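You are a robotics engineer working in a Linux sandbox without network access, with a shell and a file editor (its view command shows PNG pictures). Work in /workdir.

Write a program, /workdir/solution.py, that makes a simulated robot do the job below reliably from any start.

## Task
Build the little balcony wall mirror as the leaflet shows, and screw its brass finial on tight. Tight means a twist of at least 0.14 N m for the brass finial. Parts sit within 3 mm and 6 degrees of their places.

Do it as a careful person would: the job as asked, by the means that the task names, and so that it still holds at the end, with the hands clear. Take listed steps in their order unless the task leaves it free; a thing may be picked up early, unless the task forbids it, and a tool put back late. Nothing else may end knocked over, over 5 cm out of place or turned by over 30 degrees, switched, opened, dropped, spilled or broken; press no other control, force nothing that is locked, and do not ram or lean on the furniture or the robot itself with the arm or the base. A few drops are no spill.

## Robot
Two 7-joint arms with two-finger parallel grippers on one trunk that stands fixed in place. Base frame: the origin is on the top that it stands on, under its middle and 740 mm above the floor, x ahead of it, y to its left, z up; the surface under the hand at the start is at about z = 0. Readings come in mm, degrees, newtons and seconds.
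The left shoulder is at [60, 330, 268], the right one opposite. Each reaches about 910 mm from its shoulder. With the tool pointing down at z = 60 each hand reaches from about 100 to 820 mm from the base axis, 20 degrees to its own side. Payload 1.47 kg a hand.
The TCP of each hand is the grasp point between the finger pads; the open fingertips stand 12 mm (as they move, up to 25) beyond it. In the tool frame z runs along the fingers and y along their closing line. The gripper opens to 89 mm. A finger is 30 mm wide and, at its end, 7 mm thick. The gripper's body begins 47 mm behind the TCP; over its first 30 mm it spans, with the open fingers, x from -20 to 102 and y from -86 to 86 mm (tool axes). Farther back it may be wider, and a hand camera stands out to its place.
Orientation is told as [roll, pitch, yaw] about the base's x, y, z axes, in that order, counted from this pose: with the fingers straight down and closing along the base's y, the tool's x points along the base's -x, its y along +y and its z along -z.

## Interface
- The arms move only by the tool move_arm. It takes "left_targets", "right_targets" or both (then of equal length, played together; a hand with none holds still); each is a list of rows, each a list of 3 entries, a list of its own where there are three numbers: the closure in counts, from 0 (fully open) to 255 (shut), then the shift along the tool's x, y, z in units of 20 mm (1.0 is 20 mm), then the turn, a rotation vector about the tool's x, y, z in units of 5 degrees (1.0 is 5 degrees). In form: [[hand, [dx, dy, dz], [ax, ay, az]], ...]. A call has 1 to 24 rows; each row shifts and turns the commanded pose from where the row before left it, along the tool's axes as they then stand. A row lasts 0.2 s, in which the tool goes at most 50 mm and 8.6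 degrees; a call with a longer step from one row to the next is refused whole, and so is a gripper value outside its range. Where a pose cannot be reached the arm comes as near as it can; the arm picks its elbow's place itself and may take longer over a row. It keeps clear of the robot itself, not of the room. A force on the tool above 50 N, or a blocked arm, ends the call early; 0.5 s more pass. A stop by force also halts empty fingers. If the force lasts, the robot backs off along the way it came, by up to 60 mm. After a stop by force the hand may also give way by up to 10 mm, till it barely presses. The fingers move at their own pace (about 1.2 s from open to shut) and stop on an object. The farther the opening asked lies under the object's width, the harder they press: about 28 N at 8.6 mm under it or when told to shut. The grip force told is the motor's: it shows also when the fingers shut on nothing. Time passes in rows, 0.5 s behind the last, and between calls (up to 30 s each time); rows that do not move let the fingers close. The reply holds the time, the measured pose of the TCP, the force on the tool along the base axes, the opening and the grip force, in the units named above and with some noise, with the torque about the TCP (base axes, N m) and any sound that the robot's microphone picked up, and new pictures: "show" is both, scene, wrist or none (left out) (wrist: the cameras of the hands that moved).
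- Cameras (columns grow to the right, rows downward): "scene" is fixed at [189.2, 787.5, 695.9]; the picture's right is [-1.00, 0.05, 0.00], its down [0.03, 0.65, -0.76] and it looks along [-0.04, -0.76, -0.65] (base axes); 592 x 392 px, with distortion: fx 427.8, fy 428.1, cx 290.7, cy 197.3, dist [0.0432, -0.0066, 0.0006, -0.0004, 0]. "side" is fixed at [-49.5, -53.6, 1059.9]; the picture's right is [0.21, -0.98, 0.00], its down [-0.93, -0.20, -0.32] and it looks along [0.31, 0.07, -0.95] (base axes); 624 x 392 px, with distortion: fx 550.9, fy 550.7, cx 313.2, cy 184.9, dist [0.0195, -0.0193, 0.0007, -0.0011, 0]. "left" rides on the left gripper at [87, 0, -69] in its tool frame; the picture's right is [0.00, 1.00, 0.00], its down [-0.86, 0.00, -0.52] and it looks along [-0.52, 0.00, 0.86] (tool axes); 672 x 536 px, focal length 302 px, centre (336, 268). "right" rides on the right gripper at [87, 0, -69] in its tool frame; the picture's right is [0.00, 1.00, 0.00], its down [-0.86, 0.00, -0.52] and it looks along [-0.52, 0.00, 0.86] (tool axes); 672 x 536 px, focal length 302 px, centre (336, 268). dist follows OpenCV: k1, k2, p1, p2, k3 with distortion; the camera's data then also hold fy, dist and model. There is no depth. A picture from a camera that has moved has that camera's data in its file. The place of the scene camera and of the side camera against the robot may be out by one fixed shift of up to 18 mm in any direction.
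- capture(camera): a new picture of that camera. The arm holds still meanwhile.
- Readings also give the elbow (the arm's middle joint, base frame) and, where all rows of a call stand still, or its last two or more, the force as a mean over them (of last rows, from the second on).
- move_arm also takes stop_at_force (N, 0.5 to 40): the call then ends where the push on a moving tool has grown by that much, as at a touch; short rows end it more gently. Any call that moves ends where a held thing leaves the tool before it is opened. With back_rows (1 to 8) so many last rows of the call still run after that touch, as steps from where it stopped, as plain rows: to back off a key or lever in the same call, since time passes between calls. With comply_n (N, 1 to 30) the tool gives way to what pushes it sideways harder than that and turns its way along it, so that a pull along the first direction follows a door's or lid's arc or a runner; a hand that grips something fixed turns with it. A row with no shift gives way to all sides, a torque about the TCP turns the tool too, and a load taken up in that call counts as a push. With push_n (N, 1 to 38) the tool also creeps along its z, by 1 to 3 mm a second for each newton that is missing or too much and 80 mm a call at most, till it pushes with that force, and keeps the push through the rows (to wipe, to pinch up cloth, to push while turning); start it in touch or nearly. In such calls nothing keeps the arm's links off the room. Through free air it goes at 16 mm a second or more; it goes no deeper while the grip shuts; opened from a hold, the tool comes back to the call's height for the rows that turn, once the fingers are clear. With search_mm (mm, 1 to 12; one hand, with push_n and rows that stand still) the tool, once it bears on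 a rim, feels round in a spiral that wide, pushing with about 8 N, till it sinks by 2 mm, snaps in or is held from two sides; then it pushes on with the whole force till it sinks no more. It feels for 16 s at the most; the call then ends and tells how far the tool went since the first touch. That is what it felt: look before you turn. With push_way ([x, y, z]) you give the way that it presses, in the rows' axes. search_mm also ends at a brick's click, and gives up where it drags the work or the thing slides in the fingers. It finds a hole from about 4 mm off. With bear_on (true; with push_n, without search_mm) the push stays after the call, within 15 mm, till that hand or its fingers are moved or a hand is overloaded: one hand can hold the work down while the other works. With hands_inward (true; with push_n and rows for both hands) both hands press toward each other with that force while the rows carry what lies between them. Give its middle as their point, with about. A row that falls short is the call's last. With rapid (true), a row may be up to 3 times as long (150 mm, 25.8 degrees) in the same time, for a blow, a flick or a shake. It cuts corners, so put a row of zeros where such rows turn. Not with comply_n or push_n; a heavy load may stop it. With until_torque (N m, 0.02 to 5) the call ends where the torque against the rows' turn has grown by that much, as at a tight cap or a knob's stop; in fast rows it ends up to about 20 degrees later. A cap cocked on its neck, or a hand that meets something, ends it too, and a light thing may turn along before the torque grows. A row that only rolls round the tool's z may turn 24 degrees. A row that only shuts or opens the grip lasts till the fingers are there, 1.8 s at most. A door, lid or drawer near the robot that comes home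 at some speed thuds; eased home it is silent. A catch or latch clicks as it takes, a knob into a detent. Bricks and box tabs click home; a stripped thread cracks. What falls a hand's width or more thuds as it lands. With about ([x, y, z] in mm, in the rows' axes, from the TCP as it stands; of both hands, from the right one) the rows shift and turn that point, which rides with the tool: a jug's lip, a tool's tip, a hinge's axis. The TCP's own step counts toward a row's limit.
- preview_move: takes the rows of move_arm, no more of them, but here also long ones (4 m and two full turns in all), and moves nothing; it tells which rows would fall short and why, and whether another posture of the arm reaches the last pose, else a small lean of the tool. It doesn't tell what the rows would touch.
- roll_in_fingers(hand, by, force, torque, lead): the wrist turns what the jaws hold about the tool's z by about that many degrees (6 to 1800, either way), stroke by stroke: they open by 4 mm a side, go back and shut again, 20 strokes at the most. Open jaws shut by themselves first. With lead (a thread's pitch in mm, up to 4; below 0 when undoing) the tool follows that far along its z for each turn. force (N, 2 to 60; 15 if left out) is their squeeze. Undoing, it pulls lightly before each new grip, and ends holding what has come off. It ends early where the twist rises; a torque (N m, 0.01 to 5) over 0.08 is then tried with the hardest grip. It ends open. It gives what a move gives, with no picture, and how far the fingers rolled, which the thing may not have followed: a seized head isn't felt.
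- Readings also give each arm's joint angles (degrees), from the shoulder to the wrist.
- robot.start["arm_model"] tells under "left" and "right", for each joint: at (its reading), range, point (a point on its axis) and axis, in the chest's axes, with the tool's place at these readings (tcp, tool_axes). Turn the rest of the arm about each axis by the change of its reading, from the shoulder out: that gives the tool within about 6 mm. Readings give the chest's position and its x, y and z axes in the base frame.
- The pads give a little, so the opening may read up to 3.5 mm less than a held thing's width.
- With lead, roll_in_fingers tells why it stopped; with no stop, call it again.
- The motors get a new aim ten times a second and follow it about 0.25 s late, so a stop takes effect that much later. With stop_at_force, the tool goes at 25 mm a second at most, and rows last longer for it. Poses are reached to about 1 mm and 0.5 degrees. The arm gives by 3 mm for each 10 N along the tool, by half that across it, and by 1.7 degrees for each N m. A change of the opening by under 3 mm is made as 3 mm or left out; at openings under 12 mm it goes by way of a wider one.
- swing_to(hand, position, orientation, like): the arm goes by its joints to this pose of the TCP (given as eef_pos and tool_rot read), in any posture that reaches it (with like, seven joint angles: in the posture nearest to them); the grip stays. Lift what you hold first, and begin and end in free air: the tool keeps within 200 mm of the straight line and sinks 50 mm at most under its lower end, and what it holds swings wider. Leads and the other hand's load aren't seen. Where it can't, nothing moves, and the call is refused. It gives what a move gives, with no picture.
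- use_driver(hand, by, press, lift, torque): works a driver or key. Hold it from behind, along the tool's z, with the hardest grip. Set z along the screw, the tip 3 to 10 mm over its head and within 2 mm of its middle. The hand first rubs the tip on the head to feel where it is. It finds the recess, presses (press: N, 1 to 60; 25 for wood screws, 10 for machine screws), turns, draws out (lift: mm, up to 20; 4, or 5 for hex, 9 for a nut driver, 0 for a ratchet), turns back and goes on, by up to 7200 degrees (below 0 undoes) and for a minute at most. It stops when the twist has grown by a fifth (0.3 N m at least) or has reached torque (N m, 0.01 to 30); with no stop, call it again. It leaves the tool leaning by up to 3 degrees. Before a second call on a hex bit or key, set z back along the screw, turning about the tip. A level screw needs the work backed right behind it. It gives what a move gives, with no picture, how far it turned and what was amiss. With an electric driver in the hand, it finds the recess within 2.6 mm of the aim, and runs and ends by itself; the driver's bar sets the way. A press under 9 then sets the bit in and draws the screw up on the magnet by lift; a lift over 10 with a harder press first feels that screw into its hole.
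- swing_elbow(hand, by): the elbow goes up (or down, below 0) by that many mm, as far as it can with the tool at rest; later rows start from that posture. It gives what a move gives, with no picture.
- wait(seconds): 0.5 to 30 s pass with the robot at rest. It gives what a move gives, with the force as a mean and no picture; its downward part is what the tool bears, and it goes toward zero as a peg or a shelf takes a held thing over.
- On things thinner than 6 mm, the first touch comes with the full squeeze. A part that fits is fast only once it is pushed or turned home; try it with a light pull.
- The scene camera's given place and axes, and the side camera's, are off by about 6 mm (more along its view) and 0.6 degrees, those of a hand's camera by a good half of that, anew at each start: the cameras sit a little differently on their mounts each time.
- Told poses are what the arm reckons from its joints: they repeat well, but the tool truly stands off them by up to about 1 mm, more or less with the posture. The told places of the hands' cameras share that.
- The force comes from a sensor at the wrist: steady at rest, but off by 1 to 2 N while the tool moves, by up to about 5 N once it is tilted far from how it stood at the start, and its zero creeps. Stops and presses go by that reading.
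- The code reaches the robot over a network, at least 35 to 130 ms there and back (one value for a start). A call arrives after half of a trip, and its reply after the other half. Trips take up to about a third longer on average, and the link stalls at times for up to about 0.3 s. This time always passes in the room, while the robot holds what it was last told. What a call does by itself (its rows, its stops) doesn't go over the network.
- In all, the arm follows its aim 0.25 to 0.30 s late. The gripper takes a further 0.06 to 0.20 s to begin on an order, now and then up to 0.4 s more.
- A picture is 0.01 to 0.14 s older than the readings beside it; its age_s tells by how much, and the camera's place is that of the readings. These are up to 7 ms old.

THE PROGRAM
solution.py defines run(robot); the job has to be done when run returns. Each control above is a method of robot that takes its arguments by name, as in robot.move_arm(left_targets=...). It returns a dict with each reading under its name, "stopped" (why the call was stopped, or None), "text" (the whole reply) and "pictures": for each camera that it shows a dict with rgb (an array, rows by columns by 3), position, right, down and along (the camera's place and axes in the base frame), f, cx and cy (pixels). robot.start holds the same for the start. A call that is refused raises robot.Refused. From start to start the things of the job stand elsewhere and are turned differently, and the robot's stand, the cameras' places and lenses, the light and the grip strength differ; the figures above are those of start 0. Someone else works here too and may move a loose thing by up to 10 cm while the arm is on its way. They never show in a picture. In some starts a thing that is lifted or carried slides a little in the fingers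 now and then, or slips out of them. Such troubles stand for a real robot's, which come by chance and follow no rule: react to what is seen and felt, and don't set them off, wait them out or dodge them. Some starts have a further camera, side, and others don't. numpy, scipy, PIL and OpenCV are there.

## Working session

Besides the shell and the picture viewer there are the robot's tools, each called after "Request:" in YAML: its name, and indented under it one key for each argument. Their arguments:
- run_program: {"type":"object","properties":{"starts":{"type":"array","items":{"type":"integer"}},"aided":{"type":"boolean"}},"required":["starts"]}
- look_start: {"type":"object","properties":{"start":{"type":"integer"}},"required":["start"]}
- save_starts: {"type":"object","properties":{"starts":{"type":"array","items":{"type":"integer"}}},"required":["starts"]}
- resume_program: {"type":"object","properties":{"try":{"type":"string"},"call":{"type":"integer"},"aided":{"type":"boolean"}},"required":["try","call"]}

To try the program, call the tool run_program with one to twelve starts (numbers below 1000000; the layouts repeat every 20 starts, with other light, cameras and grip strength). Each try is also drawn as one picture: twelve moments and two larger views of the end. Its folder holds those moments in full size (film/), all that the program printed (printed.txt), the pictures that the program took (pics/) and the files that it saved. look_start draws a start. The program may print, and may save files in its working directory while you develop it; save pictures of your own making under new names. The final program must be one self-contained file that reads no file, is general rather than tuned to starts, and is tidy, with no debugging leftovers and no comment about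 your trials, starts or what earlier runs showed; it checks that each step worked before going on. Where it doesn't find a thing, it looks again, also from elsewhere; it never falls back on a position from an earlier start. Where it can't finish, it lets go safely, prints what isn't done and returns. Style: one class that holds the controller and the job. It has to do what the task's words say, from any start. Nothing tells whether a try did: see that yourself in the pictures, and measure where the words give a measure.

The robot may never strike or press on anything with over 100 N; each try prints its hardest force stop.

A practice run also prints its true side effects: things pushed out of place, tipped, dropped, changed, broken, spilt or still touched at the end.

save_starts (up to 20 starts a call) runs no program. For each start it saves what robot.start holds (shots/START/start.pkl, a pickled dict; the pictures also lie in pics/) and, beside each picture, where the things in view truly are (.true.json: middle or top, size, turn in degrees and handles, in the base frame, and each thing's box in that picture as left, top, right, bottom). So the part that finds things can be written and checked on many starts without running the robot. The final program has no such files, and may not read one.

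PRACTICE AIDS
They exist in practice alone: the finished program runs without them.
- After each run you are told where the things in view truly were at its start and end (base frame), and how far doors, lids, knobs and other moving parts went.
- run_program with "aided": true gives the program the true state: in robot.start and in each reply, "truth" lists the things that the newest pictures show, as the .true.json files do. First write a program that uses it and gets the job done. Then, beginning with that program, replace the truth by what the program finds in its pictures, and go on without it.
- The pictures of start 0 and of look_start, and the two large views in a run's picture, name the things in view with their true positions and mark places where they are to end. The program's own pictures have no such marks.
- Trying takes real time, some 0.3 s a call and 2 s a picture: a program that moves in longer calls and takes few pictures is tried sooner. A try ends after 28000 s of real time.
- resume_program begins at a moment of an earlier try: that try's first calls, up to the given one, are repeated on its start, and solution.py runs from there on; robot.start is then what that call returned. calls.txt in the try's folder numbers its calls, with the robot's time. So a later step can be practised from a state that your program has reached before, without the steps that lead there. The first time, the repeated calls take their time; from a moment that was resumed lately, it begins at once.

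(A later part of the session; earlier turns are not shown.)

```bash
cd /workdir; cat src/50_look* src/60_handle*
```

```text
    # ------------------------------------------------------------ looking

    def snap(self, hand):
        picture = self.call("capture", camera=hand)["pictures"][hand]
        if self.mounts[hand] is None:
            camera = pose_of(picture["position"], [picture[name] for name in ("right", "down", "along")])
            self.mounts[hand] = inverse(self.tool(hand)) @ camera
        if len(self.casts[hand]) < 7:
            self.casts[hand].append(colour_gains(picture["rgb"]))
        image = np.float32(picture["rgb"] * np.median(self.casts[hand], axis=0))
        return Record(image=cv2.GaussianBlur(image, (0, 0), 0.6), camera=self.tool(hand) @ self.mounts[hand],
                      focal=picture["f"], centre=np.array([picture["cx"], picture["cy"]]),
                      hand=hand, tool=self.tool(hand), gap=self.gap(hand))

    def shape_of(self, kind):
        """The sill is looked for together with what is built on it."""
        riders = [(part.pose, SHAPES[part.kind]) for part in self.things if part.carrier == kind]
        return with_riders(SHAPES[kind], riders)

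    def blockers(self, view, without=()):
        """What may hide a thing in the picture."""
        things = [thing for thing in self.things if thing.trust > TRUSTED and thing.kind not in TRAYS
                  and not any(thing is other or thing.carrier == other.kind for other in without)]
        return [(view.tool, gripper_solids(view.gap)[0])] + self.solids_of(things)

    def floor_at(self, point):
        trays = [thing for thing in self.things if thing.kind in TRAYS]
        inside = any(distance(carry(inverse(tray.pose), [(*point[:2], 2)]), SHAPES[tray.kind].solids[0])[0] < 0
                     for tray in trays)
        return 5.0 if inside else 0.0

    def settled(self, kind, pose):
        """The nearest pose in which the thing rests on the table or on a tray."""
        pose, posture = max(itertools.product([pose @ turn for turn in likenesses(kind)], POSTURES[kind]),
                            key=lambda pair: round(pair[0][2, :3] @ pair[1][2, :3], 5))
        rest = frame(yaw=bearing((pose @ inverse(posture))[:3, 0])) @ posture
        middle = carry(pose, SHAPES[kind].middle)
        floor = self.floor_at(middle) if kind in GRASPS else 0.0
        return shifted(rest, np.r_[(middle - carry(rest, SHAPES[kind].middle))[:2], floor])

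    def refit(self, view, kind, pose, blockers):
        guess = self.settled(kind, pose)
        middle = frame(carry(guess, SHAPES[kind].middle))
        return fit(view, self.shape_of(kind), guess, middle, (4, 4, 1, 0.3, 0.3, 4), blockers)

    def track(self, view, thing):
        """Fits a resting thing where it was last seen. Tells whether the picture shows it there."""
        model, blockers = SHAPES[thing.kind], self.blockers(view, [thing])
        result = self.refit(view, thing.kind, thing.pose, blockers)
        close = detail(view, thing.kind, thing.pose) > CLOSE.get(thing.kind, 0) and result.seen > 0.6
        if result.seen < (0.15 if thing.kind == "sill" else 0.5) or not (close or result.match > thing.trust - 0.2):
            return False
        if thing.kind in ("short railing", "canopy") and result.match > TRUSTED:
            middle = frame(carry(result.pose, model.middle))
            rival = self.refit(view, thing.kind, middle @ frame(yaw=180) @ inverse(middle) @ result.pose, blockers)
            thing.lead += (result.match - rival.match) * (detail(view, thing.kind, thing.pose) / 40) ** 2
            if thing.lead < 0:
                result, thing.lead = rival, -thing.lead
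        unmoved = thing.trust > TRUSTED and result.match > GLIMPSED and norm(result.change[:3]) < 2
        if thing.kind in self.upset and unmoved:
            result.match = max(result.match, TRUSTED + 0.01)
        thing.trust = result.match if close else max(thing.trust, result.match)
        if result.match > TRUSTED:
            thing.pose, thing.close = result.pose, close
        return result.match > TRUSTED

    def spot(self, view, family):
        """All things of this family that the picture seems to show."""
        earlier = sum(FAMILIES[:FAMILIES.index(family)], ())
        known = [thing for thing in self.things if thing.trust > TRUSTED and thing.kind not in TRAYS
                 and (thing.carrier in SIDES or (thing.carrier or thing.kind) in earlier)]
        masks = [(view.tool, gripper_solids(view.gap)[0])] + self.solids_of(known)
        covered = silhouette(view, masks + (self.robot_parts(view.hand) if "pillar" in earlier else []))
        blockers, found = self.blockers(view, sum(map(self.loose, family), [])), []
        for kind in family:
            postures = POSTURES[kind] if kind in self.upset else POSTURES[kind][:1]
            for sighting in sightings(view, kind, self.shape_of(kind), postures, covered, blockers):
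                result = self.refit(view, kind, sighting.pose, blockers)
                enough = 0.75 if kind in TRAYS else max(TRUSTED, FOUND - sighting.score)
                if result.seen > enough and result.match > enough and detail(view, kind, result.pose) > 14:
                    found.append(Record(kind=kind, pose=result.pose, carrier=None, trust=result.match, lead=0.0,
                                        close=detail(view, kind, result.pose) > CLOSE.get(kind, 0)))
        return found

    def ambiguous(self, kind):
        """A thing that has been upset may lie in several ways, and two short railings look like a long one."""
        return kind in self.upset or kind in RAILINGS

    def merit(self, thing, rivals):
        """How well the recent pictures bear the thing out. Railings that surely stand are judged by their ends."""
        model, total = SHAPES[thing.kind], thing.trust
        for view in self.memory if self.ambiguous(thing.kind) and thing.trust > TRUSTED else ():
            result = fit(view, model, thing.pose, frame(carry(thing.pose, model.middle)), (1, 1, 0.5, 0.3, 0.3, 2),
                         self.blockers(view, rivals), (3, 2, 2))
            proof = result.match if thing.kind in self.upset else np.sum(result.ends - 0.6) * (result.match > TRUSTED)
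            total += proof * result.seen * min(1, detail(view, thing.kind, thing.pose) / 40) ** 2
        return total

    def review(self, view, families=FAMILIES):
        """Brings the loose things up to date with the picture, and adds those that are missing."""
        self.memory = [view] + [other for other in self.memory if max(apart(view.camera, other.camera)) > 10][:6]
        for family in families:
            loose = sum(map(self.loose, family), [])
            wanted = {kind: 1 + (kind in PAIRS) - sum(thing.kind == kind for thing in self.things if thing.carrier)
                      for kind in family}
            doubts = [self.track(view, thing) and thing.close and self.ambiguous(thing.kind) for thing in loose]
            if len(loose) < sum(wanted.values()) or any(doubts) or any(thing.trust < SURE for thing in loose):
                candidates = distinct(loose + self.spot(view, family))
                for thing in candidates:
                    thing.merit = self.merit(thing, loose)
                rest = [thing for thing in self.things if thing.kind not in family or thing.carrier]
                self.things = rest + list(best_company(candidates, wanted))

    def can_look_from(self, hand, pose):
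        angles = None if self.barred(hand, pose) else joints_for(self.arms[hand], pose)
        return angles is not None and self.arm_room(hand, angles) > 15 and self.free(hand, [pose], 25, 15)

    def look_from(self, hand, pose, families=FAMILIES):
        self.park(OTHER[hand])
        self.travel(hand, pose)
        view = self.snap(hand)
        self.review(view, families)
        return view

    def inspect(self, hand, thing, reach=250):
        """Looks at the thing from near by, with whichever hand can. Yields a picture from each side in turn."""
        for turn, lean, side in itertools.product((0, 45, -45, 90, -90, 180), (-25, 0, 25), (hand, OTHER[hand])):
            middle = carry(self.place_of(thing), SHAPES[thing.kind].middle)
            pose = viewpoint(middle, reach, 180 + turn, lean)
            view = Record(camera=pose @ self.mounts[side])
            others = self.solids_of(other for other in self.things
                                    if other is not thing and not other.carrier == thing.carrier == "sill")
            if (not self.load(side) and self.can_look_from(side, pose)
                    and in_sight(view, middle[None] + 10 * UP, others + self.robot_parts(side), 3.0)[0]):
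                self.park(OTHER[side])
                if self.reaches(side, pose):
                    yield self.look_from(side, pose)

    def locate(self, hand, kind):
        """The surest loose thing of this kind; while there is none, both hands go round their lookouts."""
        for side, number in [(side, n) for side in (hand, OTHER[hand]) for n in range(len(LOOKOUTS))] + [(None, 0)]:
            trusted = [thing for thing in self.loose(kind) if thing.trust > TRUSTED]
            if trusted:
                return max(trusted, key=lambda thing: thing.trust)
            if number == 3:
                self.upset.add(kind)
            if side and not self.barred(side, lookout(side, number)):
                self.look_from(side, lookout(side, number))
        raise RuntimeError(f"the {kind} is nowhere to be seen")

    def survey(self, hand):
        """Finds how the hand's camera truly sits, from pictures of the sill taken all round, and what they show."""
        model, centre = self.shape_of("sill"), frame((0, 0, 50))
        views = [self.look_from(hand, lookout(hand, number), FAMILIES[:2])
                 for number in ((0, 1, 2) if hand == "right" else (1,))]
        if hand == "right":
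            self.table_end = min(map(table_end, views))
        self.locate(hand, "leaflet")
        self.locate(hand, "sill")
        way = bearing(self.sill.pose[:3, 3] - self.arms[hand].points[0])
        shots = []
        for turn, reach, lean in ((50, 330, 20), (115, 370, 0), (180, 310, 25), (245, 370, 0), (310, 330, 20)):
            pose = viewpoint(carry(self.sill.pose, centre[:3, 3]), reach, way - SIDES[hand] * turn, lean)
            if not self.can_look_from(hand, pose):
                continue
            view = self.look_from(hand, pose, FAMILIES[:2])
            views.append(view)
            result = fit(view, model, self.sill.pose, self.sill.pose @ centre, (8, 8, 8, 2, 2, 4),
                         self.blockers(view, [self.sill]), (10, 6, 4, 3, 2, 2))
            if result.match > TRUSTED and result.seen > 0.5:
                shots.append((view.camera, inverse(view.camera) @ result.pose @ centre))
        rest = self.settled("sill", self.sill.pose) @ centre

        def misses(changes):
            back = inverse(rest @ twist(changes[6:]))
            errors = [untwist(back @ camera @ twist(changes[:6]) @ seen) / (0.5, 0.5, 1, 0.3, 0.3, 0.15)
                      for camera, seen in shots]
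            return np.concatenate(errors + [changes / (3, 3, 3, 0.4, 0.4, 0.4, 99, 99, 0.3, 0.05, 0.05, 99)])

        answer = least_squares(misses, np.zeros(12))
        if len(shots) < 3 or np.abs(answer.fun).max() > 5:
            raise RuntimeError(f"the {hand} camera's pictures of the sill disagree")
        self.mounts[hand] = self.mounts[hand] @ twist(answer.x[:6])
        self.sill.pose = rest @ twist(answer.x[6:]) @ inverse(centre)
        for view in views:
            view.camera = view.camera @ twist(answer.x[:6])
            self.review(view)

    # ------------------------------------------------------------ choosing where to take hold

    def awkwardness(self, hand, tool, gaps, obstacles, least):
        """The cost of coming straight down to this pose; infinite where the least room or the reach is lacking."""
        arm, room = self.arms[hand], 10.0
        for gap, rise in [(gap, 0) for gap in gaps] + [(max(gaps), rise) for rise in (8, 18, 35, 70, 130)]:
            points, margins = hand_cloud(gap)
            room = clearance(carry(tool, points) + UP * rise, margins, obstacles, room)
            if room < least:
                return np.inf
        angles = descent(arm, tool, 110)
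        if angles is None or self.barred(hand, tool) or self.arm_room(hand, angles) < 5:
            return np.inf
        cramp = max(0, 30 - np.abs(arm.limits.T - angles).min())
        stretch = max(0, norm((carry(tool, (0, 0, -300)) - arm.points[0])[:2]) - 500)
        return 20 / (max(room, 0) + 1) - 1.8 + cramp / 12 + stretch / 60

    def preview(self, hand, poses):
        rows = [self.row(hand, a, b) for a, b in zip([self.tool(hand)] + poses, poses)]
        return self.call("preview_move", **{hand + "_targets": rows})["text"]

    def follows(self, hand, poses):
        """Asks the robot whether the hand gets straight from where it is through all these poses."""
        return "every row is in reach" in self.preview(hand, poses)

    def reaches(self, hand, tool):
        """Asks the robot whether the hand gets there in any posture."""
        text = self.preview(hand, [tool])
        return "every row is in reach" in text or "another posture of the arm reaches" in text

    def first_in_reach(self, hand, options):
        """The first option that the robot itself says it can reach, and also the pose on the way there."""
        for option in options:
            self.park(OTHER[hand])
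            poses = option.tool, option.via
            if not self.barred(hand, option.tool) and all(self.reaches(hand, pose) for pose in poses):
                return option
            self.out_of_reach[hand].append((option.tool, 4))
        return None

    def ranked(self, hand, options, gaps, obstacles, least, slack=1.5):
        """Yields those of the options, each with a tool pose and a cost, that have room, the cheapest first."""
        def rated(option):
            option.cost += self.awkwardness(hand, option.tool, gaps, obstacles, least)
            return [option] if option.cost < np.inf else []

        return cheapest_first(options, rated, slack)

    def screwing_arc(self, hand, tool, centre):
        """How far the hand has room to turn on about the upright through the centre."""
        points, margins = hand_cloud(FINIAL_GRIP.width + 20)
        obstacles = self.berth(hand) + self.stand() + self.room(25)
        most = int(min(STROKE, roll_left(self.arms[hand], tool) - 20))
        return next((angle - 20 for angle in range(0, most + 1, 20) if clearance(
            carry(spun(tool, centre, angle), points), margins, obstacles, 21) < 20), most)

    def seatings(self, hand, step, thing, hold, width, least=1.5):
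        """Yields the ways to bring a part that lies so in the hand to its seat; best is to face the sill's front."""
        seat, options, (points, margins) = self.sill.pose @ step.seat, [], hand_cloud(width)
        above = carry(shifted(seat, UP * (step.entry + 70)), SHAPES[step.kind].points)
        for turn in likenesses(step.kind) if clearance(above, LOAD_BERTH, self.berth(hand)) > least + 3 else ():
            tool = seat @ turn @ inverse(hold)
            facing = np.cos(np.radians(heading_of(tool) - bearing(self.sill.pose[:3, 1])))
            blind = step.kind in PAIRS + RAILINGS and facing < -0.5
            tipped = tool @ wedge(step.kind, hold)[0]
            arc = self.screwing_arc(hand, tool, seat[:3, 3]) if step.kind == "finial" else STROKE
            if arc >= 60 and clearance(carry(tipped, points), margins, self.berth(hand) + self.stand(), 5) > least:
                options.append(Record(tool=tool, via=tipped, seat=step.seat @ turn, arc=arc,
                                      cost=1 - facing + 3 * blind + (STROKE - arc) / 20))
        return self.ranked(hand, options, (width, width + 10), self.obstacles(hand, thing), least)

    def free_spots(self, hand, thing):
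        """The places on the table or in a tray that are most open and easiest to reach, each with a cost."""
        spots = np.array([(x, y, self.floor_at((x, y))) for x in range(160, 561, 20)
                          for y in range(self.table_end + 220, 561, 20)])
        floors = [SHAPES[kind].solids[0] for kind in TRAYS]
        boxes = [(inverse(pose), box) for pose, solids in self.scenery(thing) + self.stand() for box in solids
                 if not any(box is floor for floor in floors)]
        low, high = (np.min([distance(carry(back, spots + UP * z), box) for back, box in boxes], axis=0).clip(0, 140)
                     for z in (6, 110))
        stretch = np.abs(norm((spots - self.arms[hand].points[0])[:, :2], axis=1) - 350)
        haul = norm(spots - self.place_of(thing)[:3, 3], axis=1) + np.abs(spots[:, 1])
        costs = (280 - low - high) / 40 + stretch / 50 + haul / 300 + 99 * ((low < 50) | (high < 75))
        chosen = []
        for i in np.argsort(costs):
            if len(chosen) < 6 and costs[i] < 99 and all(norm(spots[i] - spot) > 70 for _, spot in chosen):
                chosen.append((costs[i], spots[i]))
        return chosen

    def landings(self, hand, thing, spots, dearest, hold, width):
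        """Yields the ways to put down a part that lies so in the hand: upright, else lying, else to topple."""
        model, options = SHAPES[thing.kind], []
        upright = np.degrees(np.arctan2(hold[0, 2], -hold[2, 2]))
        lying = upright - np.copysign(90, upright)
        for lean in {lying, *(np.clip(upright, -most, most) for most in (0, 30, STEEPEST))}:
            tool = tool_pose((0, 0, 0), 0, lean)
            tilt, foot = tilt_of(tool @ hold), carry(tool @ hold, model.points)[:, 2].min()
            lowest = min((carry(tool, points)[:, 2] - margins).min()
                         for points, margins in map(hand_cloud, (width, width + 10)))
            fall = max(0, foot - lowest + 0.6)
            tool = shifted(tool, np.r_[-carry(tool @ hold, model.middle)[:2], fall - foot])
            price = 10 * fall + (tilt / 15 if tilt < STANDS[thing.kind] else LYING if abs(tilt - 90) < 3 else TOPPLING)
            if abs(lean) <= STEEPEST and price < dearest:
                options += [Record(tool=frame(spot, yaw=heading) @ tool, via=frame(spot + UP * 80, yaw=heading) @ tool,
                                   cost=cost + price) for cost, spot in spots for heading in range(0, 360, 30)]
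        return self.ranked(hand, options, (width, width + 10), self.obstacles(hand, thing), 0.5, np.inf)

    def plans(self, hand, step, thing, dearest=None):
        """Yields the ways to take the thing and seat it, or else to put it down at less than the dearest price."""
        obstacles, own = self.obstacles(hand, thing), self.solids_of([thing])
        sequel = (functools.partial(self.seatings, hand, step, thing) if dearest is None else
                  functools.partial(self.landings, hand, thing, self.free_spots(hand, thing), dearest))

        def worked_out(choice):
            gap = choice.width + 16
            tools = [thing.pose @ turn @ choice.tool for turn in likenesses(thing.kind)]
            options = [Record(tool=tool, cost=choice.cost + tilt_of(tool @ FINGERS_DOWN) / 30)
                       for tool in tools if abs(tool[2, 1]) < 0.1 and tool[2, 2] < -0.4]
            if not options or clearance(carry(options[0].tool, hand_cloud(gap)[0]), 0.0, own) < 3:
                return []
            options = best_of(self.ranked(hand, options, (choice.width, gap), obstacles, 0.7), 6)
            sequels = best_of(sequel(inverse(choice.tool), choice.width), 3) if options else []
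            return [Record(hand=hand, tool=option.tool, via=shifted(option.tool, UP * 110), grasp=choice,
                           sequels=sequels, cost=option.cost + sequels[0].cost) for option in options if sequels]

        return cheapest_first((GRASPS if dearest is None else SPARE_GRASPS)[thing.kind], worked_out, 4.0)

    def leads_on(self, hand, step, pose):
        """Whether a part put down in this pose can be taken again to be seated, or from lying to be stood up."""
        thing = Record(kind=step.kind, pose=self.settled(step.kind, pose), carrier=None)
        prices = (None,) if tilt_of(thing.pose) < 45 else (None, LYING)
        return any(next(self.plans(side, step, thing, price), None) for side in (hand, OTHER[hand]) for price in prices)

    def plan_grasp(self, hand, step, thing, dearest):
        return next((plan for plan in self.plans(hand, step, thing, dearest)
                     if self.first_in_reach(hand, plan.sequels) and self.first_in_reach(hand, [plan])), None)

    def draws(self, hand, finial):
        """Yields the ways to come down in the open and reach in over the table to pinch the finial."""
        middle, options = carry(finial.pose, (0, 0, 12)), []
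        obstacles, (points, margins) = self.obstacles(hand, finial), hand_cloud(AROUND_FINIAL)
        for heading, lean, short, length in itertools.product(range(0, 360, 15), (-60, -45, -30, 30, 45, 60),
                                                              (0, 7), (90, 50)):
            back = carry(frame(yaw=heading), (np.sign(lean), 0, 0))
            inner, spot = pinch(middle + short * back, self.floor_at(middle), heading, lean), middle + length * back
            room = clearance(spot[None], 0.0, self.scenery(finial) + self.stand(), 90)
            if spot[0] > 20:
                options.append(Record(tool=shifted(inner, length * back), via=inner,
                                      cost=abs(lean) / 30 + short - room / 10))
        return (option for option in self.ranked(hand, options, (20, AROUND_FINIAL), obstacles, 0.7) if all(
            clearance(carry(pose, points), margins, obstacles, 2) > 1 for pose in line(option.via, option.tool)))

    def choose(self, step, thing):
        """The plan for taking the thing, and whether its grasp serves to seat it. The nearer hand is asked first."""
        for dearest, good in ((None, 8), (TOPPLING, 16)):
            plans = []
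            for hand in sorted(SIDES, key=lambda hand: -SIDES[hand] * thing.pose[1, 3]):
                if not any(plan.cost < good for plan in plans):
                    plans += filter(None, [self.plan_grasp(hand, step, thing, dearest)])
            if plans:
                return best_of(plans)[0], dearest is None
        self.out_of_reach = {hand: [] for hand in SIDES}
        try:
            if step.kind == "finial":
                self.draw_out(thing)
        finally:
            self.lose(thing)
        raise RuntimeError(f"there is no way to take the {step.kind} as it lies")
```

```bash
cd /workdir; cat src/65_pick* src/70_place* src/80_job*
```

```text
    # ------------------------------------------------------------ picking up

    def find_again(self, hand, kind, plan):
        """Looks once more; gives the thing and the tool's pose for it, or None if the plan no longer holds."""
        view = self.snap(hand)
        self.review(view)
        for thing in self.loose(kind):
            shown = self.track(view, thing)
            tool = min((thing.pose @ turn @ plan.grasp.tool for turn in likenesses(kind)),
                       key=lambda tool: sum(apart(tool, plan.tool)))
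            if max(apart(tool, plan.tool)) > 10:
                continue
            gaps = (plan.grasp.width, plan.grasp.width + 16)
            if not shown:
                thing.trust = 0.0
            elif self.awkwardness(hand, tool, gaps, self.obstacles(hand, thing), 0.0) == np.inf:
                return None
            elif self.follows(hand, [tool]):
                return thing, tool
            self.out_of_reach[hand].append((plan.tool, 8))
        return None

    def pick(self, hand, kind, plan, tries):
        """Comes down in stages, looking at each, and lifts the thing if it is where planned."""
        self.park(OTHER[hand])
        self.set_gap(hand, plan.grasp.width + 16)
        self.travel(hand, plan.tool, UP * 110)
        found = self.find_again(hand, kind, plan)
        if found:
            thing, plan.tool = found
            top = carry(thing.pose, SHAPES[kind].points)[:, 2].max()
            lowest = carry(plan.tool, hand_cloud(plan.grasp.width + 16)[0])[:, 2].min()
            self.move(hand, shifted(plan.tool, UP * (top - lowest + 12)))
            found = self.find_again(hand, kind, plan)
        if found:
            thing, tool = found
            thing.tries = tries
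            self.clasp(hand, thing, tool, plan.grasp.width)
            self.move(hand, shifted(tool, UP * 15), 4.0)
            self.move(hand, shifted(tool, UP * 60))
            self.check_hold(self.snap(hand))

    def clasp(self, hand, thing, tool, width):
        self.move(hand, shifted(tool, UP * (self.tool(hand)[2, 3] - tool[2, 3] - 4)))
        self.move(hand, tool, 4.0, stop_at_force=6)
        self.set_gap(hand, 0)
        if not width - 4 < self.gap(hand) < width + 2:
            self.set_gap(hand, width + 16)
            raise RuntimeError(f"the fingers missed the {thing.kind}")
        thing.pose = thing.taken = inverse(self.tool(hand)) @ self.place_of(thing)
        thing.carrier, thing.hand, thing.width, thing.doubtful = hand, hand, width, False

    def draw_out(self, finial):
        """Pinches a finial that is hemmed in, any way round, and draws it over the table into the open."""
        for hand in sorted(SIDES, key=lambda hand: -SIDES[hand] * finial.pose[1, 3]):
            plan = self.first_in_reach(hand, self.draws(hand, finial))
            if plan:
                self.set_gap(hand, AROUND_FINIAL)
                self.travel(hand, plan.tool, UP * 110)
                self.move(hand, shifted(plan.tool, UP * 8))
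                self.move(hand, plan.tool, 4.0, stop_at_force=6)
                with contextlib.suppress(RuntimeError):
                    self.move(hand, plan.via, 5.0, stop_at_force=6)
                self.set_gap(hand, 0)
                self.move(hand, shifted(plan.tool, UP), 5.0, stop_at_force=15)
                return self.withdraw(hand, AROUND_FINIAL - 10)
        return None

    def fit_hold(self, view, thing, spread, slides=(0,), swings=(0,), **options):
        """The best fit of a held part, from where it would be after each slide and swing between the pads."""
        tool, gap = self.tool(thing.hand), self.gap(thing.hand)
        pads = frame((0, 0, fingertip(gap) - 8))
        blockers = [(tool, gripper_solids(gap + 7)[0])] + self.blockers(view, [thing])[1:]
        guesses = (tool @ pads @ frame((0, 0, slide), pitch=swing) @ inverse(pads) @ thing.taken
                   for slide in slides for swing in swings)
        return max((fit(view, SHAPES[thing.kind], guess, tool @ pads, spread, blockers, **options)
                    for guess in guesses), key=lambda result: result.hits)

    def check_hold(self, view):
        """Finds how the part lies between the fingers: as it was taken, unless it has plainly slid or swung."""
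        thing, loose = self.load(view.hand), (0.8, 0.7, 4, 0.4, 5, 0.4)
        if view.gap < thing.width - 4:
            raise RuntimeError(f"the {thing.kind} has slipped out")
        kept, slid = self.fit_hold(view, thing, (0.4, 0.7, 0.3, 0.4, 0.5, 0.4)), self.fit_hold(view, thing, loose)
        if kept.seen < 0.4:
            return
        if max(kept.match, slid.match) < 0.4 and thing.width != BY_FACES:
            slid = self.fit_hold(view, thing, loose, (0, 8), SWINGS)
        if max(kept.match, slid.match) < (0.4 if thing.kind in RAILINGS else GLIMPSED):
            thing.tries = 0
            raise RuntimeError(f"the {thing.kind} lies in the fingers in no known way")
        if slid.match > kept.match + 0.1 and slid.hits > kept.hits:
            kept, thing.taken = slid, inverse(view.tool) @ slid.pose
        thing.pose = inverse(view.tool) @ kept.pose

    def show_hold(self, hand):
        """A hand sees its railing only edge on, so it holds it up for the other hand to see how it hangs."""
        thing, other = self.load(hand), OTHER[hand]
        self.travel(hand, tool_pose((350, SIDES[hand] * 200, 330), 180))
        self.travel(other, viewpoint(carry(self.tool(hand), (0, 0, 50)), 300, SIDES[hand] * 90, -45))
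        result = self.fit_hold(self.snap(other), thing, (10, 0.7, 10, 0.4, 8, 0.4), (0, 12, 24), SWINGS,
                               reaches=(12, 8, 5, 3, 2, 2))
        if result.match > GLIMPSED:
            thing.pose = thing.taken = inverse(self.tool(hand)) @ result.pose
        self.park(other)

    def hand_over(self, hand):
        """Turns a railing that is held by its edges upright in the air, where the other hand takes it from above."""
        thing, other = self.load(hand), OTHER[hand]
        giver = inverse(thing.pose)
        level = frame((400, 0, 380), yaw=-SIDES[hand] * 90 - bearing(giver[:3, 2])) @ giver
        self.travel(hand, tool_pose((380, SIDES[hand] * 220, 420), bearing(-level[:3, 0])))
        self.travel(hand, level)
        self.check_hold(self.snap(hand))
        far_end = grasp(BY_FACES, (-giver[0, 3], 0, 30), 90 - 90 * np.sign(giver[0, 3]), 0, 16)
        taker = self.place_of(thing) @ far_end.tool
        self.set_gap(other, BY_FACES + 20)
        self.travel(other, taker, UP * 60)
        with contextlib.suppress(RuntimeError):
            self.clasp(other, thing, taker, BY_FACES)
        empty = OTHER[thing.hand]
        self.set_gap(empty, self.gap(empty) + 16)
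        self.move(empty, self.tool(empty) @ frame((0, 0, -70)))
        self.park(empty)

    def fetch(self, step):
        """Takes the step's part and gives it. With one hold it gets two tries at its seat, or none."""
        for _ in range(10):
            for thing in filter(None, map(self.load, SIDES)):
                thing.tries -= 1
                if thing.width == BY_EDGES and not thing.doubtful:
                    self.hand_over(thing.hand)
                elif thing.width == BY_FACES and thing.doubtful:
                    with contextlib.suppress(RuntimeError):
                        self.show_hold(thing.hand)
                if thing.tries >= 0:
                    return thing
                self.set_aside(thing.hand)
            thing = self.locate(step.hand, step.kind)
            if step.kind in self.upset and not thing.close:
                next(self.inspect(step.hand, thing), None)
                thing = self.locate(step.hand, step.kind)
            plan, direct = self.choose(step, thing)
            self.pick(plan.hand, step.kind, plan, 2 if direct else 0)
        raise RuntimeError(f"the {step.kind} is not where it seems to be")

    # ------------------------------------------------------------ putting down

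    def press_down(self, hand, goal, force=4):
        """Sinks gently to the goal. Tells how far above it the hand has stopped."""
        self.play(hand, self.rows(hand, goal, 1.5, 1.0), stop_at_force=force)
        return self.tool(hand)[2, 3] - goal[2, 3]

    def feel_in(self, hand, goal, slack):
        """Sinks to within the slack of the goal if it can, and tells how far above it the hand has ended.

        Wherever the part meets a rim it is lifted and tried beside, as long as it lies in the fingers as it did.
        """
        thing, hold = self.load(hand), self.load(hand).pose
        first = best = short = self.press_down(hand, goal)
        middle, hops = goal, iter(HOPS)
        for count in range(len(HOPS)):
            if short < slack:
                break
            if count % 12 == 5:
                self.check_hold(self.snap(hand))
                if max(apart(hold, thing.pose)) > 2:
                    break
            if short < best - 0.6:
                best, middle, hops = short, goal, iter(HOPS)
            goal = shifted(middle, carry(frame(yaw=heading_of(middle)), next(hops)))
            self.move(hand, shifted(self.tool(hand), 2 * UP))
            self.move(hand, shifted(goal, (best + 2) * UP))
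            short = self.press_down(hand, goal, 4 if best > first - 3 else 8)
        return short

    def withdraw(self, hand, width):
        self.set_gap(hand, width + 10)
        self.move(hand, shifted(self.tool(hand), UP * 25), 8.0)
        self.move(hand, shifted(self.tool(hand), UP * 60))

    def set_aside(self, hand):
        """Puts the held part down on a free spot, if it can on one from which the work can go on."""
        thing, step = self.load(hand), STEPS[self.steps_done]
        with contextlib.suppress(RuntimeError):
            self.check_hold(self.snap(hand))
        options = self.landings(hand, thing, self.free_spots(hand, thing), np.inf, thing.pose, thing.width)
        likely = best_of(options, 24)
        useful = (option for option in likely if self.leads_on(hand, step, option.tool @ thing.pose))
        plan = self.first_in_reach(hand, itertools.chain(useful, likely, options))
        if plan is None:
            thing.tries = 1
            raise RuntimeError(f"there is no room to put the {thing.kind} down")
        self.travel(hand, plan.tool, UP * 80)
        if (not self.play(hand, self.rows(hand, shifted(plan.tool, UP * 15), 25), stop_at_force=6)
                or self.press_down(hand, shifted(plan.tool, -5 * UP)) > 15):
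            if not thing.doubtful:
                raise self.dead_end(hand, f"meets something where it would put the {thing.kind} down")
            self.upset.add(thing.kind)
        thing.carrier, thing.pose = None, self.settled(thing.kind, self.place_of(thing))
        self.withdraw(hand, thing.width)
        self.review(self.snap(hand))

    def let_go(self, hand):
        """Sets the held part down on whatever lies straight under it."""
        thing, tool = self.load(hand), self.tool(hand)
        self.play(hand, self.rows(hand, shifted(tool, -UP * tool[2, 3]), 5), stop_at_force=4)
        self.lose(thing)
        self.withdraw(hand, thing.width)

    def line_up(self, hand, step):
        """Brings the part over its seat. Gives the plan, whose seat is turned as the part is."""
        thing = self.load(hand)
        for attempt in range(5):
            self.locate(hand, "sill")
            plan = self.first_in_reach(hand, self.seatings(hand, step, thing, thing.pose, thing.width, -1.5))
            if plan is None:
                raise RuntimeError(f"the {hand} hand finds no way to the seat of the {step.kind}")
            offsets = [carry(frame(yaw=heading_of(plan.tool)), (ahead, 0, step.entry + 70)) for ahead in (80, 40, 0)]
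            self.travel(hand, plan.tool, next(
                (offset for offset in offsets if step.kind == "canopy"
                 and self.free(hand, [shifted(plan.tool, offset)], 20, 15)), offsets[-1]))
            for rise in (8, 5):
                view = self.snap(hand)
                self.check_hold(view)
                blockers = self.blockers(view, [self.sill])
                in_view = visible_contour(view, self.shape_of("sill"), self.sill.pose, blockers)[1]
                if not self.track(view, self.sill) and (in_view > 0.3 or (attempt, rise) == (0, 8)):
                    self.sill.trust = 0.0
                    self.review(view, [("sill",)])
                    break
                goal = self.sill.pose @ plan.seat @ inverse(thing.pose)
                if max(apart(goal, plan.tool)) > 10:
                    break
                if not self.follows(hand, [goal @ wedge(step.kind, thing.pose)[0]]):
                    raise self.dead_end(hand, f"cannot come down to the seat of the {step.kind}")
                self.move(hand, shifted(goal, UP * (step.entry + rise)), 5.0, stop_at_force=6)
            else:
                return plan
        raise RuntimeError("the sill is not where it seems to be")

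    def wedge_in(self, hand, step, goal):
        """Dips a railing's corner into the slot, slides it to the slot's end and levels it. Gives the new goal."""
        hold, back = self.load(hand).pose, WEDGES[step.kind][1]
        tilt, end = wedge(step.kind, hold)
        along = end * (goal @ hold)[:3, 0]
        dipped = shifted(goal @ tilt, 3.5 * UP - back * along)
        self.move(hand, shifted(dipped, UP * (step.entry + 1.5)))
        for slide in (back + 0.6, 1.2, 1.2, 1.2) if self.feel_in(hand, dipped, 1.5) < 1.5 else ():
            self.play(hand, self.rows(hand, shifted(self.tool(hand), slide * along), 1.5), stop_at_force=2.5)
            dipped = self.tool(hand)
            goal = shifted(goal, (1, 1, 0) * (dipped @ inverse(tilt) - goal)[:3, 3])
            if self.press_down(hand, shifted(goal, 2.5 * UP), 6) < 1.0 and not self.readings["stopped"]:
                return goal
            self.move(hand, dipped)
        raise RuntimeError(f"the {step.kind} does not go into its slot")

    def insert(self, hand, step):
        """Lowers the held part into its seat and lets go of it once it is seen to be there."""
        seat, thing = self.line_up(hand, step).seat, self.load(hand)
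        goal = self.sill.pose @ seat @ inverse(thing.pose)
        if step.kind in WEDGES:
            goal = self.wedge_in(hand, step, goal)
        if self.feel_in(hand, shifted(goal, -5 * UP), 7.5) < 0.7:
            raise RuntimeError(f"the {step.kind} meets no seat")
        self.check_hold(self.snap(hand))
        miss = untwist(inverse(self.sill.pose @ seat) @ self.place_of(thing))
        if abs(miss[2]) > 3 or norm(miss[3:5]) > 4:
            raise RuntimeError(f"the {step.kind} does not go into its seat")
        thing.carrier, thing.pose = "sill", seat
        self.withdraw(hand, thing.width)

    def shows_seated(self, view, thing):
        self.track(view, self.sill)
        seat = self.place_of(thing)
        middle = frame(carry(seat, SHAPES[thing.kind].middle))
        result = fit(view, SHAPES[thing.kind], seat, middle, (1, 1, 2, 1, 1, 1), self.blockers(view, [thing]))
        return result.seen > 0.4 and result.match > 0.4 and norm(result.change[:3]) < 3 and norm(result.change[3:6]) < 5

    def check_seat(self, hand, thing):
        """Makes sure of the part from where the hand is, or else from other sides."""
        views = itertools.chain([self.snap(hand)], itertools.islice(self.inspect(hand, thing), 3))
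        if not any(self.shows_seated(view, thing) for view in views):
            self.lose(thing)
            raise RuntimeError(f"the {thing.kind} is not in its seat")

    # ------------------------------------------------------------ the finial

    def start_thread(self, hand, step):
        """Feels the height of the stud's top with the finial's rim, sets its hole on the stud and turns it on."""
        plan, finial = self.line_up(hand, step), self.load(hand)
        goal = self.sill.pose @ plan.seat @ inverse(finial.pose)
        beside = goal @ frame((0, 4, 0))
        self.move(hand, shifted(beside, UP * (step.entry + 4)))
        rim = self.press_down(hand, beside)
        if abs(rim - step.entry) > 3:
            raise RuntimeError("the finial does not meet the stud")
        for pose in (beside, goal):
            self.move(hand, shifted(pose, UP * (rim + 2)))
        sunk = rim - self.feel_in(hand, goal, rim - 1.5)
        if sunk < 1.5:
            raise RuntimeError("the finial does not go onto the stud")
        arc = self.arc_in_reach(hand, finial, plan.arc)
        aside = (inverse(self.sill.pose) @ self.place_of(finial))[:2, 3]
        finial.carrier, finial.pose = "sill", shifted(step.seat, (*aside, step.entry - sunk))
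        finial.twist, finial.beyond, finial.tries = 0.0, 0, 2
        self.stroke(hand, step, finial, arc)

    def arc_in_reach(self, hand, finial, most):
        """How far the robot says that the hand can turn on about the finial, with some to spare."""
        poses = [spun(self.tool(hand), self.place_of(finial)[:3, 3], angle) for angle in range(20, most + 21, 20)]
        while len(poses) > 2:
            if self.follows(hand, poses):
                return 20 * len(poses) - 20
            poses.pop()
        raise self.dead_end(hand, "has no room to turn the finial")

    def spin(self, hand, pivot, angle, shift=np.zeros(3), **options):
        """Turns the tool clockwise about the upright through the pivot, which is a point in its own frame."""
        count, tool = int(abs(angle) / 8) + 2, self.tool(hand)
        row = self.row(hand, tool, shifted(spun(tool, carry(tool, pivot), angle / count), shift / count))
        if not self.play(hand, [row] * count, **options):
            raise self.dead_end(hand, "is stopped as it turns")

    def stroke(self, hand, step, finial, arc):
        """Turns the finial on, then lets go and turns back. It ends early where the fingers slide down to the dome.

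        So that the mirror stays where it is, the hand presses it onto the table and gives way to it sideways.
        """
        pivot, heading = carry(inverse(self.tool(hand)), self.place_of(finial)[:3, 3]), heading_of(self.tool(hand))
        lowest = (self.sill.pose @ step.seat @ FINIAL_GRIP.tool)[2, 3] - 3.3
        zero, torque, turned = self.readings[hand + "_torque"][2], 0.0, 0
        try:
            self.set_gap(hand, 0)
            if abs(self.gap(hand) - FINIAL_GRIP.width) > 3:
                raise RuntimeError("the fingers missed the finial")
            while turned < arc - 10 and self.tool(hand)[2, 3] > lowest and not is_tight(finial):
                angle, before = 3 if max(torque, finial.twist / 2) > 0.05 else 15, torque
                give = np.multiply(self.readings[hand + "_force"], (0.08, 0.08, 0))
                self.spin(hand, pivot, angle, give, push_n=6 + 15 * finial.twist)
                torque, turned = self.readings[hand + "_torque"][2] - zero, turned + angle
                finial.beyond += angle * (finial.twist >= TIGHT)
                finial.twist = max(finial.twist, (before + torque) / 2)
        finally:
            finial.pose[2, 3] = max(step.seat[2, 3], finial.pose[2, 3] - PITCH * turned / 360)
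            self.play(hand, self.rows(hand, shifted(self.tool(hand), 3 * UP), 25))
            self.set_gap(hand, FINIAL_GRIP.width + 20)
            self.spin(hand, pivot, 45 - (heading - heading_of(self.tool(hand)) + 45) % 360)

    def follow(self, hand, finial):
        """Finds the finial on its stud in front of the open fingers, and from that how the mirror has shifted."""
        view, pose = self.snap(hand), self.place_of(finial)
        result = fit(view, SHAPES["finial"], pose, pose, (3, 3, 0.5, 0.3, 0.3, 1), self.blockers(view, [finial]))
        finial.tries = 2 if result.match > 0.4 else finial.tries - 1
        if finial.tries < 0:
            self.lose(finial)
        if finial.tries < 2:
            self.sill.trust = 0.0
            raise RuntimeError("the finial is not where it seems to be")
        self.sill.pose = shifted(self.sill.pose, (result.pose - pose)[:3, 3] * (1, 1, 0))

    def fasten(self, hand, step, finial):
        """Takes hold of the finial on its stud again and again, till it is tight."""
        self.locate(hand, "sill")
        hold = inverse(FINIAL_GRIP.tool)
        plan = self.first_in_reach(hand, self.seatings(hand, step, finial, hold, FINIAL_GRIP.width))
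        if plan is None:
            raise RuntimeError(f"the {hand} hand finds no way to the finial")
        if max(apart(self.tool(hand), plan.tool)) > 20:
            self.set_gap(hand, FINIAL_GRIP.width + 20)
            self.travel(hand, plan.tool, UP * 50)
        for _ in range(4000 // plan.arc):
            self.follow(hand, finial)
            tool = self.sill.pose @ frame(finial.pose[:3, 3] - step.seat[:3, 3]) @ plan.seat @ FINIAL_GRIP.tool
            self.move(hand, tool, 5.0, stop_at_force=15)
            self.stroke(hand, step, finial, self.arc_in_reach(hand, finial, plan.arc))
            if is_tight(finial):
                return self.withdraw(hand, FINIAL_GRIP.width + 10)
        raise RuntimeError("the finial does not get tight")

    # ------------------------------------------------------------ the whole job

    def add(self, step):
        """Does one of the leaflet's steps, or after a setback what remains of it."""
        built = [thing for thing in self.things if thing.carrier == "sill"]
        if len(built) > self.steps_done:
            thing = min(built, key=lambda thing: apart(thing.pose, step.seat)[0])
        else:
            thing = self.fetch(step)
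            (self.start_thread if step.kind == "finial" else self.insert)(thing.hand, step)
        if step.kind == "finial" and not is_tight(thing):
            self.fasten(thing.hand, step, thing)
        self.check_seat(thing.hand, thing)
        self.steps_done += 1

    def lose(self, thing):
        """Forgets where the thing is, and that it was upright."""
        self.things = [other for other in self.things if other is not thing]
        self.upset.add(thing.kind)
        self.memory = []

    def write_off(self, thing):
        """A part that has slipped out over its seat may have fallen into it, so it is first looked for there."""
        seat = STEPS[self.steps_done].seat
        if thing.kind != "finial" and norm((self.place_of(thing) - self.sill.pose @ seat)[:2, 3]) < 25:
            thing.carrier, thing.pose = "sill", seat
        else:
            self.lose(thing)

    def recover(self):
        """After a setback the hands rise clear; what they should not hold they let go first."""
        for hand in SIDES:
            with contextlib.suppress(RuntimeError, self.robot.Refused):
                if not self.load(hand) and self.closures[hand] == 255:
                    self.set_gap(hand, self.gap(hand) + 12)
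                rise = min(80, 300 - self.tool(hand)[2, 3])
                if rise > 0:
                    self.play(hand, self.rows(hand, shifted(self.tool(hand), UP * rise), 5), stop_at_force=10)
            if self.load(hand):
                self.load(hand).doubtful = True
                if self.gap(hand) < self.load(hand).width - 4:
                    self.write_off(self.load(hand))

    def persist(self, action, *arguments, tries=12):
        """Tries the action till it works, and tells whether it did."""
        for _ in range(tries):
            try:
                action(*arguments)
                return True
            except (RuntimeError, self.robot.Refused) as setback:
                print(f"Setback: {setback}.")
                self.recover()
        return False

    def build(self):
        if all(self.persist(self.survey, hand, tries=3) for hand in ("right", "left")):
            all(self.persist(self.add, step) for step in STEPS)
        for hand in SIDES:
            for action in (self.set_aside, self.set_aside, self.let_go):
                if self.load(hand):
                    self.persist(action, hand, tries=1)
            self.persist(self.park, hand, tries=3)
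        if self.steps_done < len(STEPS):
            print("Not done:", ", ".join(step.kind for step in STEPS[self.steps_done:]))
        else:
            print("The mirror is built and its finial is tight.")
```

```bash
cd /workdir; cat mk.sh; cat dev/final.sh; ls dev; for f in runs/0[3-5]*/printed.txt; do n=$(grep -c Setback $f); d=$(grep -h "Not done" $f | cut -c1-50); if [ $n -gt 0 ]; then echo "$f $n | $(grep -h Setback $f | sed 's/.*Setback: //' | uniq | head -4 | tr '\n' ' ' | cut -c1-200) | $d"; fi; done
```

```text
#!/bin/sh
cd /workdir && cat src/*.py dev/prac.py dev/$1.py > solution.py && python3 -c "exec(open('solution.py').read().replace(\"open('log.txt','w')\",'None'))" && wc -l solution.py
#!/bin/sh
cd /workdir && { cat src/*.py | sed -e :a -e '/^\n*$/{$d;N;ba' -e '}'; printf '\n\ndef run(robot):\n    MirrorBuilder(robot).build()\n'; } > solution.py && python3 -c "exec(open('solution.py').read())" && wc -l solution.py
base.py
ed.py
final.sh
gather.py
lg.sh
lib.py
lib2.py
m.py
meas.py
mv.py
ortho.py
p0.pkl
prac.py
run_a.py
run_m.py
run_survey.py
run_t.py
run_x.py
st.py
sv.py
t1.py
t10.py
t11.py
t12.py
t13.py
t14.py
t15.py
t16.py
t17.py
t18.py
t19.py
t2.py
t20.py
t21.py
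t22.py
t23.py
t24.py
t25.py
t26.py
t27.py
t28.py
t29.py
t3.py
t30.py
t4.py
t40.py
t41.py
t42.py
t43.py
t44.py
t45.py
t46.py
t47.py
t48.py
t49.py
t5.py
t50.py
t51.py
t52.py
t53.py
t54.py
t55.py
t56.py
t57.py
t58.py
t59.py
t6.py
t60.py
t61.py
t62.py
t63.py
t64.py
t65.py
t66.py
t67.py
t68.py
t69.py
t7.py
t70.py
t8.py
t9.py
tq.py
tr.py
runs/032_start1/printed.txt 1 | the canopy does not go into its seat.  | 
runs/032_start12/printed.txt 12 | the right hand cannot come down to the dome. the right hand was stopped on its way: stopped (right hand): the force on the tool passed its limit at 50 N (the readings are from after the stop); the com | Not done: finial
runs/032_start13/printed.txt 3 | the dome has slid in the fingers instead of going in. the dome does not go into its seat. the left hand falls short.  | 
runs/032_start14/printed.txt 9 | the pillar has slid in the fingers instead of going in. the right hand cannot come down to the finial. the right hand falls short. the right hand finds no free way.  | Not done: finial
runs/032_start16/printed.txt 11 | the pillar meets no seat. the pillar is not where it seems to be. the sill is not where it seems to be. there is no room to put the pillar down.  | Not done: pillar, canopy, dome, finial
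runs/032_start18/printed.txt 8 | the right hand meets something where it would put the finial down. the finial lies in the fingers in no known way. there is no way to take the finial.  | Not done: finial
runs/032_start2/printed.txt 1 | the left hand falls short.  | 
runs/032_start3/printed.txt 8 | the pillar has slid in the fingers instead of going in. the pillar meets no seat. the sill is not where it seems to be.  | Not done: pillar, canopy, dome, finial
runs/032_start7/printed.txt 9 | the pillar has slid in the fingers instead of going in. the dome has slid in the fingers instead of going in. the dome does not go into its seat. the dome is not where it seems to be.  | Not done: dome, finial
runs/032_start8/printed.txt 3 | the left hand cannot come down to the short railing. the right hand cannot come down to the dome.  | 
runs/033_start17/printed.txt 1 | the right hand is stopped on its way.  | 
runs/036_start12/printed.txt 1 | the right hand cannot come down to the dome.  | 
runs/036_start16/printed.txt 2 | the right hand finds no way to the seat of the short railing.  | 
runs/036_start18/printed.txt 1 | the right hand is stopped on its way.  | 
runs/036_start20/printed.txt 1 | the right hand is stopped on its way.  | 
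runs/036_start24/printed.txt 1 | the right hand cannot come down to the dome.  | 
runs/036_start3/printed.txt 6 | the right hand finds no free way.  | Not done: short railing, short railing, long raili
runs/036_start39/printed.txt 9 | the left hand is stopped on its way. the right hand is stopped on its way. the finial is not on its stud. the finial is nowhere to be seen.  | Not done: finial
runs/037_start39/printed.txt 1 | the finial has slipped out.  | 
runs/038_start41/printed.txt 1 | the right hand falls short.  | 
runs/038_start42/printed.txt 1 | the left hand is stopped on its way.  | 
runs/038_start43/printed.txt 8 | the short railing does not go into its slot. the sill is nowhere to be seen. the left hand is stopped on its way. the sill is nowhere to be seen.  | Not done: short railing, short railing, long raili
runs/038_start44/printed.txt 11 | the left hand is stopped on its way. the left hand finds no way to the seat of the short railing. the left hand meets something where it would put the short railing down.  | Not done: short railing, short railing, long raili
runs/038_start48/printed.txt 2 | the left hand cannot come down to the short railing.  | 
runs/038_start53/printed.txt 1 | the left hand falls short.  | 
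runs/038_start55/printed.txt 8 | the right hand is stopped on its way. there is no way to take the finial.  | Not done: finial
runs/038_start57/printed.txt 8 | the pillar is not where it seems to be.  | Not done: pillar, pillar, canopy, dome, finial
runs/038_start59/printed.txt 1 | the right hand is stopped on its way.  | 
runs/039_start44/printed.txt 5 | the short railing does not go into its slot. the short railing lies in the fingers in no known way. the canopy lies in the fingers in no known way. the right hand is stopped on its way.  | 
runs/039_start55/printed.txt 1 | the right hand meets something where it would put the finial down.  | 
runs/039_start57/printed.txt 1 | the right hand is stopped on its way.  | 
runs/040_start60/printed.txt 2 | the short railing does not go into its slot.  | 
runs/040_start64/printed.txt 2 | the short railing does not go into its slot.  | 
runs/040_start65/printed.txt 2 | the left hand cannot come down to the seat of the short railing. the left hand finds no way to the seat of the short railing.  | 
runs/040_start68/printed.txt 1 | the left hand falls short.  | 
runs/040_start70/printed.txt 2 | the short railing lies in the fingers in no known way. the left hand is stopped on its way.  | 
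runs/041_start44/printed.txt 6 | the left hand is stopped on its way. the short railing lies in the fingers in no known way. the short railing is nowhere to be seen.  | 
runs/041_start62/printed.txt 4 | there is no way to take the short railing.  | 
runs/041_start63/printed.txt 4 | the short railing is nowhere to be seen.  | 
runs/041_start66/printed.txt 4 | the long railing does not go into its slot.  | 
runs/041_start69/printed.txt 2 | the short railing does not go into its seat. the short railing lies in the fingers in no known way.  | 
runs/041_start70/printed.txt 2 | the right hand is stopped on its way. the long railing lies in the fingers in no known way.  | 
runs/042_start44/printed.txt 8 | there is no way to take the long railing.  | 
runs/042_start62/printed.txt 8 | there is no way to take the short railing.  | 
runs/042_start63/printed.txt 3 | there is no way to take the short railing. the left hand is stopped on its way.  | 
runs/042_start65/printed.txt 8 | the fingers missed the short railing. the short railing is not where it seems to be.  | 
runs/042_start66/printed.txt 8 | the short railing lies in the fingers in no known way. the fingers missed the short railing.  | 
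runs/042_start67/printed.txt 8 | there is no way to take the short railing.  | 
runs/042_start69/printed.txt 9 | the short railing does not go into its slot. the fingers missed the short railing.  | 
runs/042_start70/printed.txt 8 | the left hand is stopped on its way. there is no way to take the long railing.  | 
runs/043_start61/printed.txt 1 | the short railing does not go into its seat.  | 
runs/043_start66/printed.txt 2 | the left hand is stopped on its way.  | 
runs/043_start69/printed.txt 1 | the short railing does not go into its slot.  | 
runs/043_start70/printed.txt 1 | the left hand is stopped on its way.  | 
runs/046_start66/printed.txt 12 | the left hand is stopped on its way. the long railing does not go into its slot. the long railing lies in the fingers in no known way. the long railing does not go into its slot.  | Not done: long railing, pillar, pillar, canopy, do
runs/046_start75/printed.txt 15 | the left hand finds no way to the seat of the short railing. the left hand is stopped on its way. there is no way to take the short railing.  | Not done: short railing, long railing, pillar, pil
runs/046_start76/printed.txt 6 | the left hand falls short. the left hand finds no way to the seat of the short railing. the left hand is stopped on its way. the right hand is stopped on its way.  | 
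runs/046_start77/printed.txt 12 | the left hand is stopped on its way. the short railing is nowhere to be seen.  | Not done: short railing, long railing, pillar, pil
runs/046_start79/printed.txt 18 | the left hand falls short.  | Not done: dome, finial
runs/046_start81/printed.txt 1 | the short railing does not go into its slot.  | 
runs/049_start75/printed.txt 12 | the left hand is stopped on its way. the left hand finds no way to the seat of the short railing. the right hand is stopped on its way. the right hand finds no way to the seat of the short railing.  | Not done: short railing, short railing, long raili
runs/049_start82/printed.txt 12 | there is no way to take the finial.  | Not done: finial
runs/049_start83/printed.txt 1 | the short railing does not go into its slot.  | 
runs/049_start85/printed.txt 2 | the left hand cannot come down to the seat of the short railing. the left hand finds no way to the seat of the short railing.  | 
runs/049_start86/printed.txt 1 | the right hand is stopped on its way.  | 
runs/049_start87/printed.txt 1 | the left hand is stopped on its way.  | 
runs/049_start89/printed.txt 1 | the right hand falls short.  | 
runs/049_start96/printed.txt 3 | the leaflet is nowhere to be seen.  | Not done: short railing, short railing, long raili
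runs/050_start82/printed.txt 1 | there is no way to take the finial as it lies.  | 
runs/052_start116/printed.txt 2 | the right hand falls short. the finial lies in the fingers in no known way.  | 
runs/052_start117/printed.txt 5 | the short railing does not go into its seat. the right hand falls short. the right hand is stopped on its way. there is no way to take the finial as it lies.  | 
runs/052_start119/printed.txt 1 | the canopy lies in the fingers in no known way.  | 
runs/052_start122/printed.txt 12 | the left hand is stopped on its way. the short railing is not in its seat. the short railing is nowhere to be seen.  | Not done: short railing, long railing, pillar, pil
```

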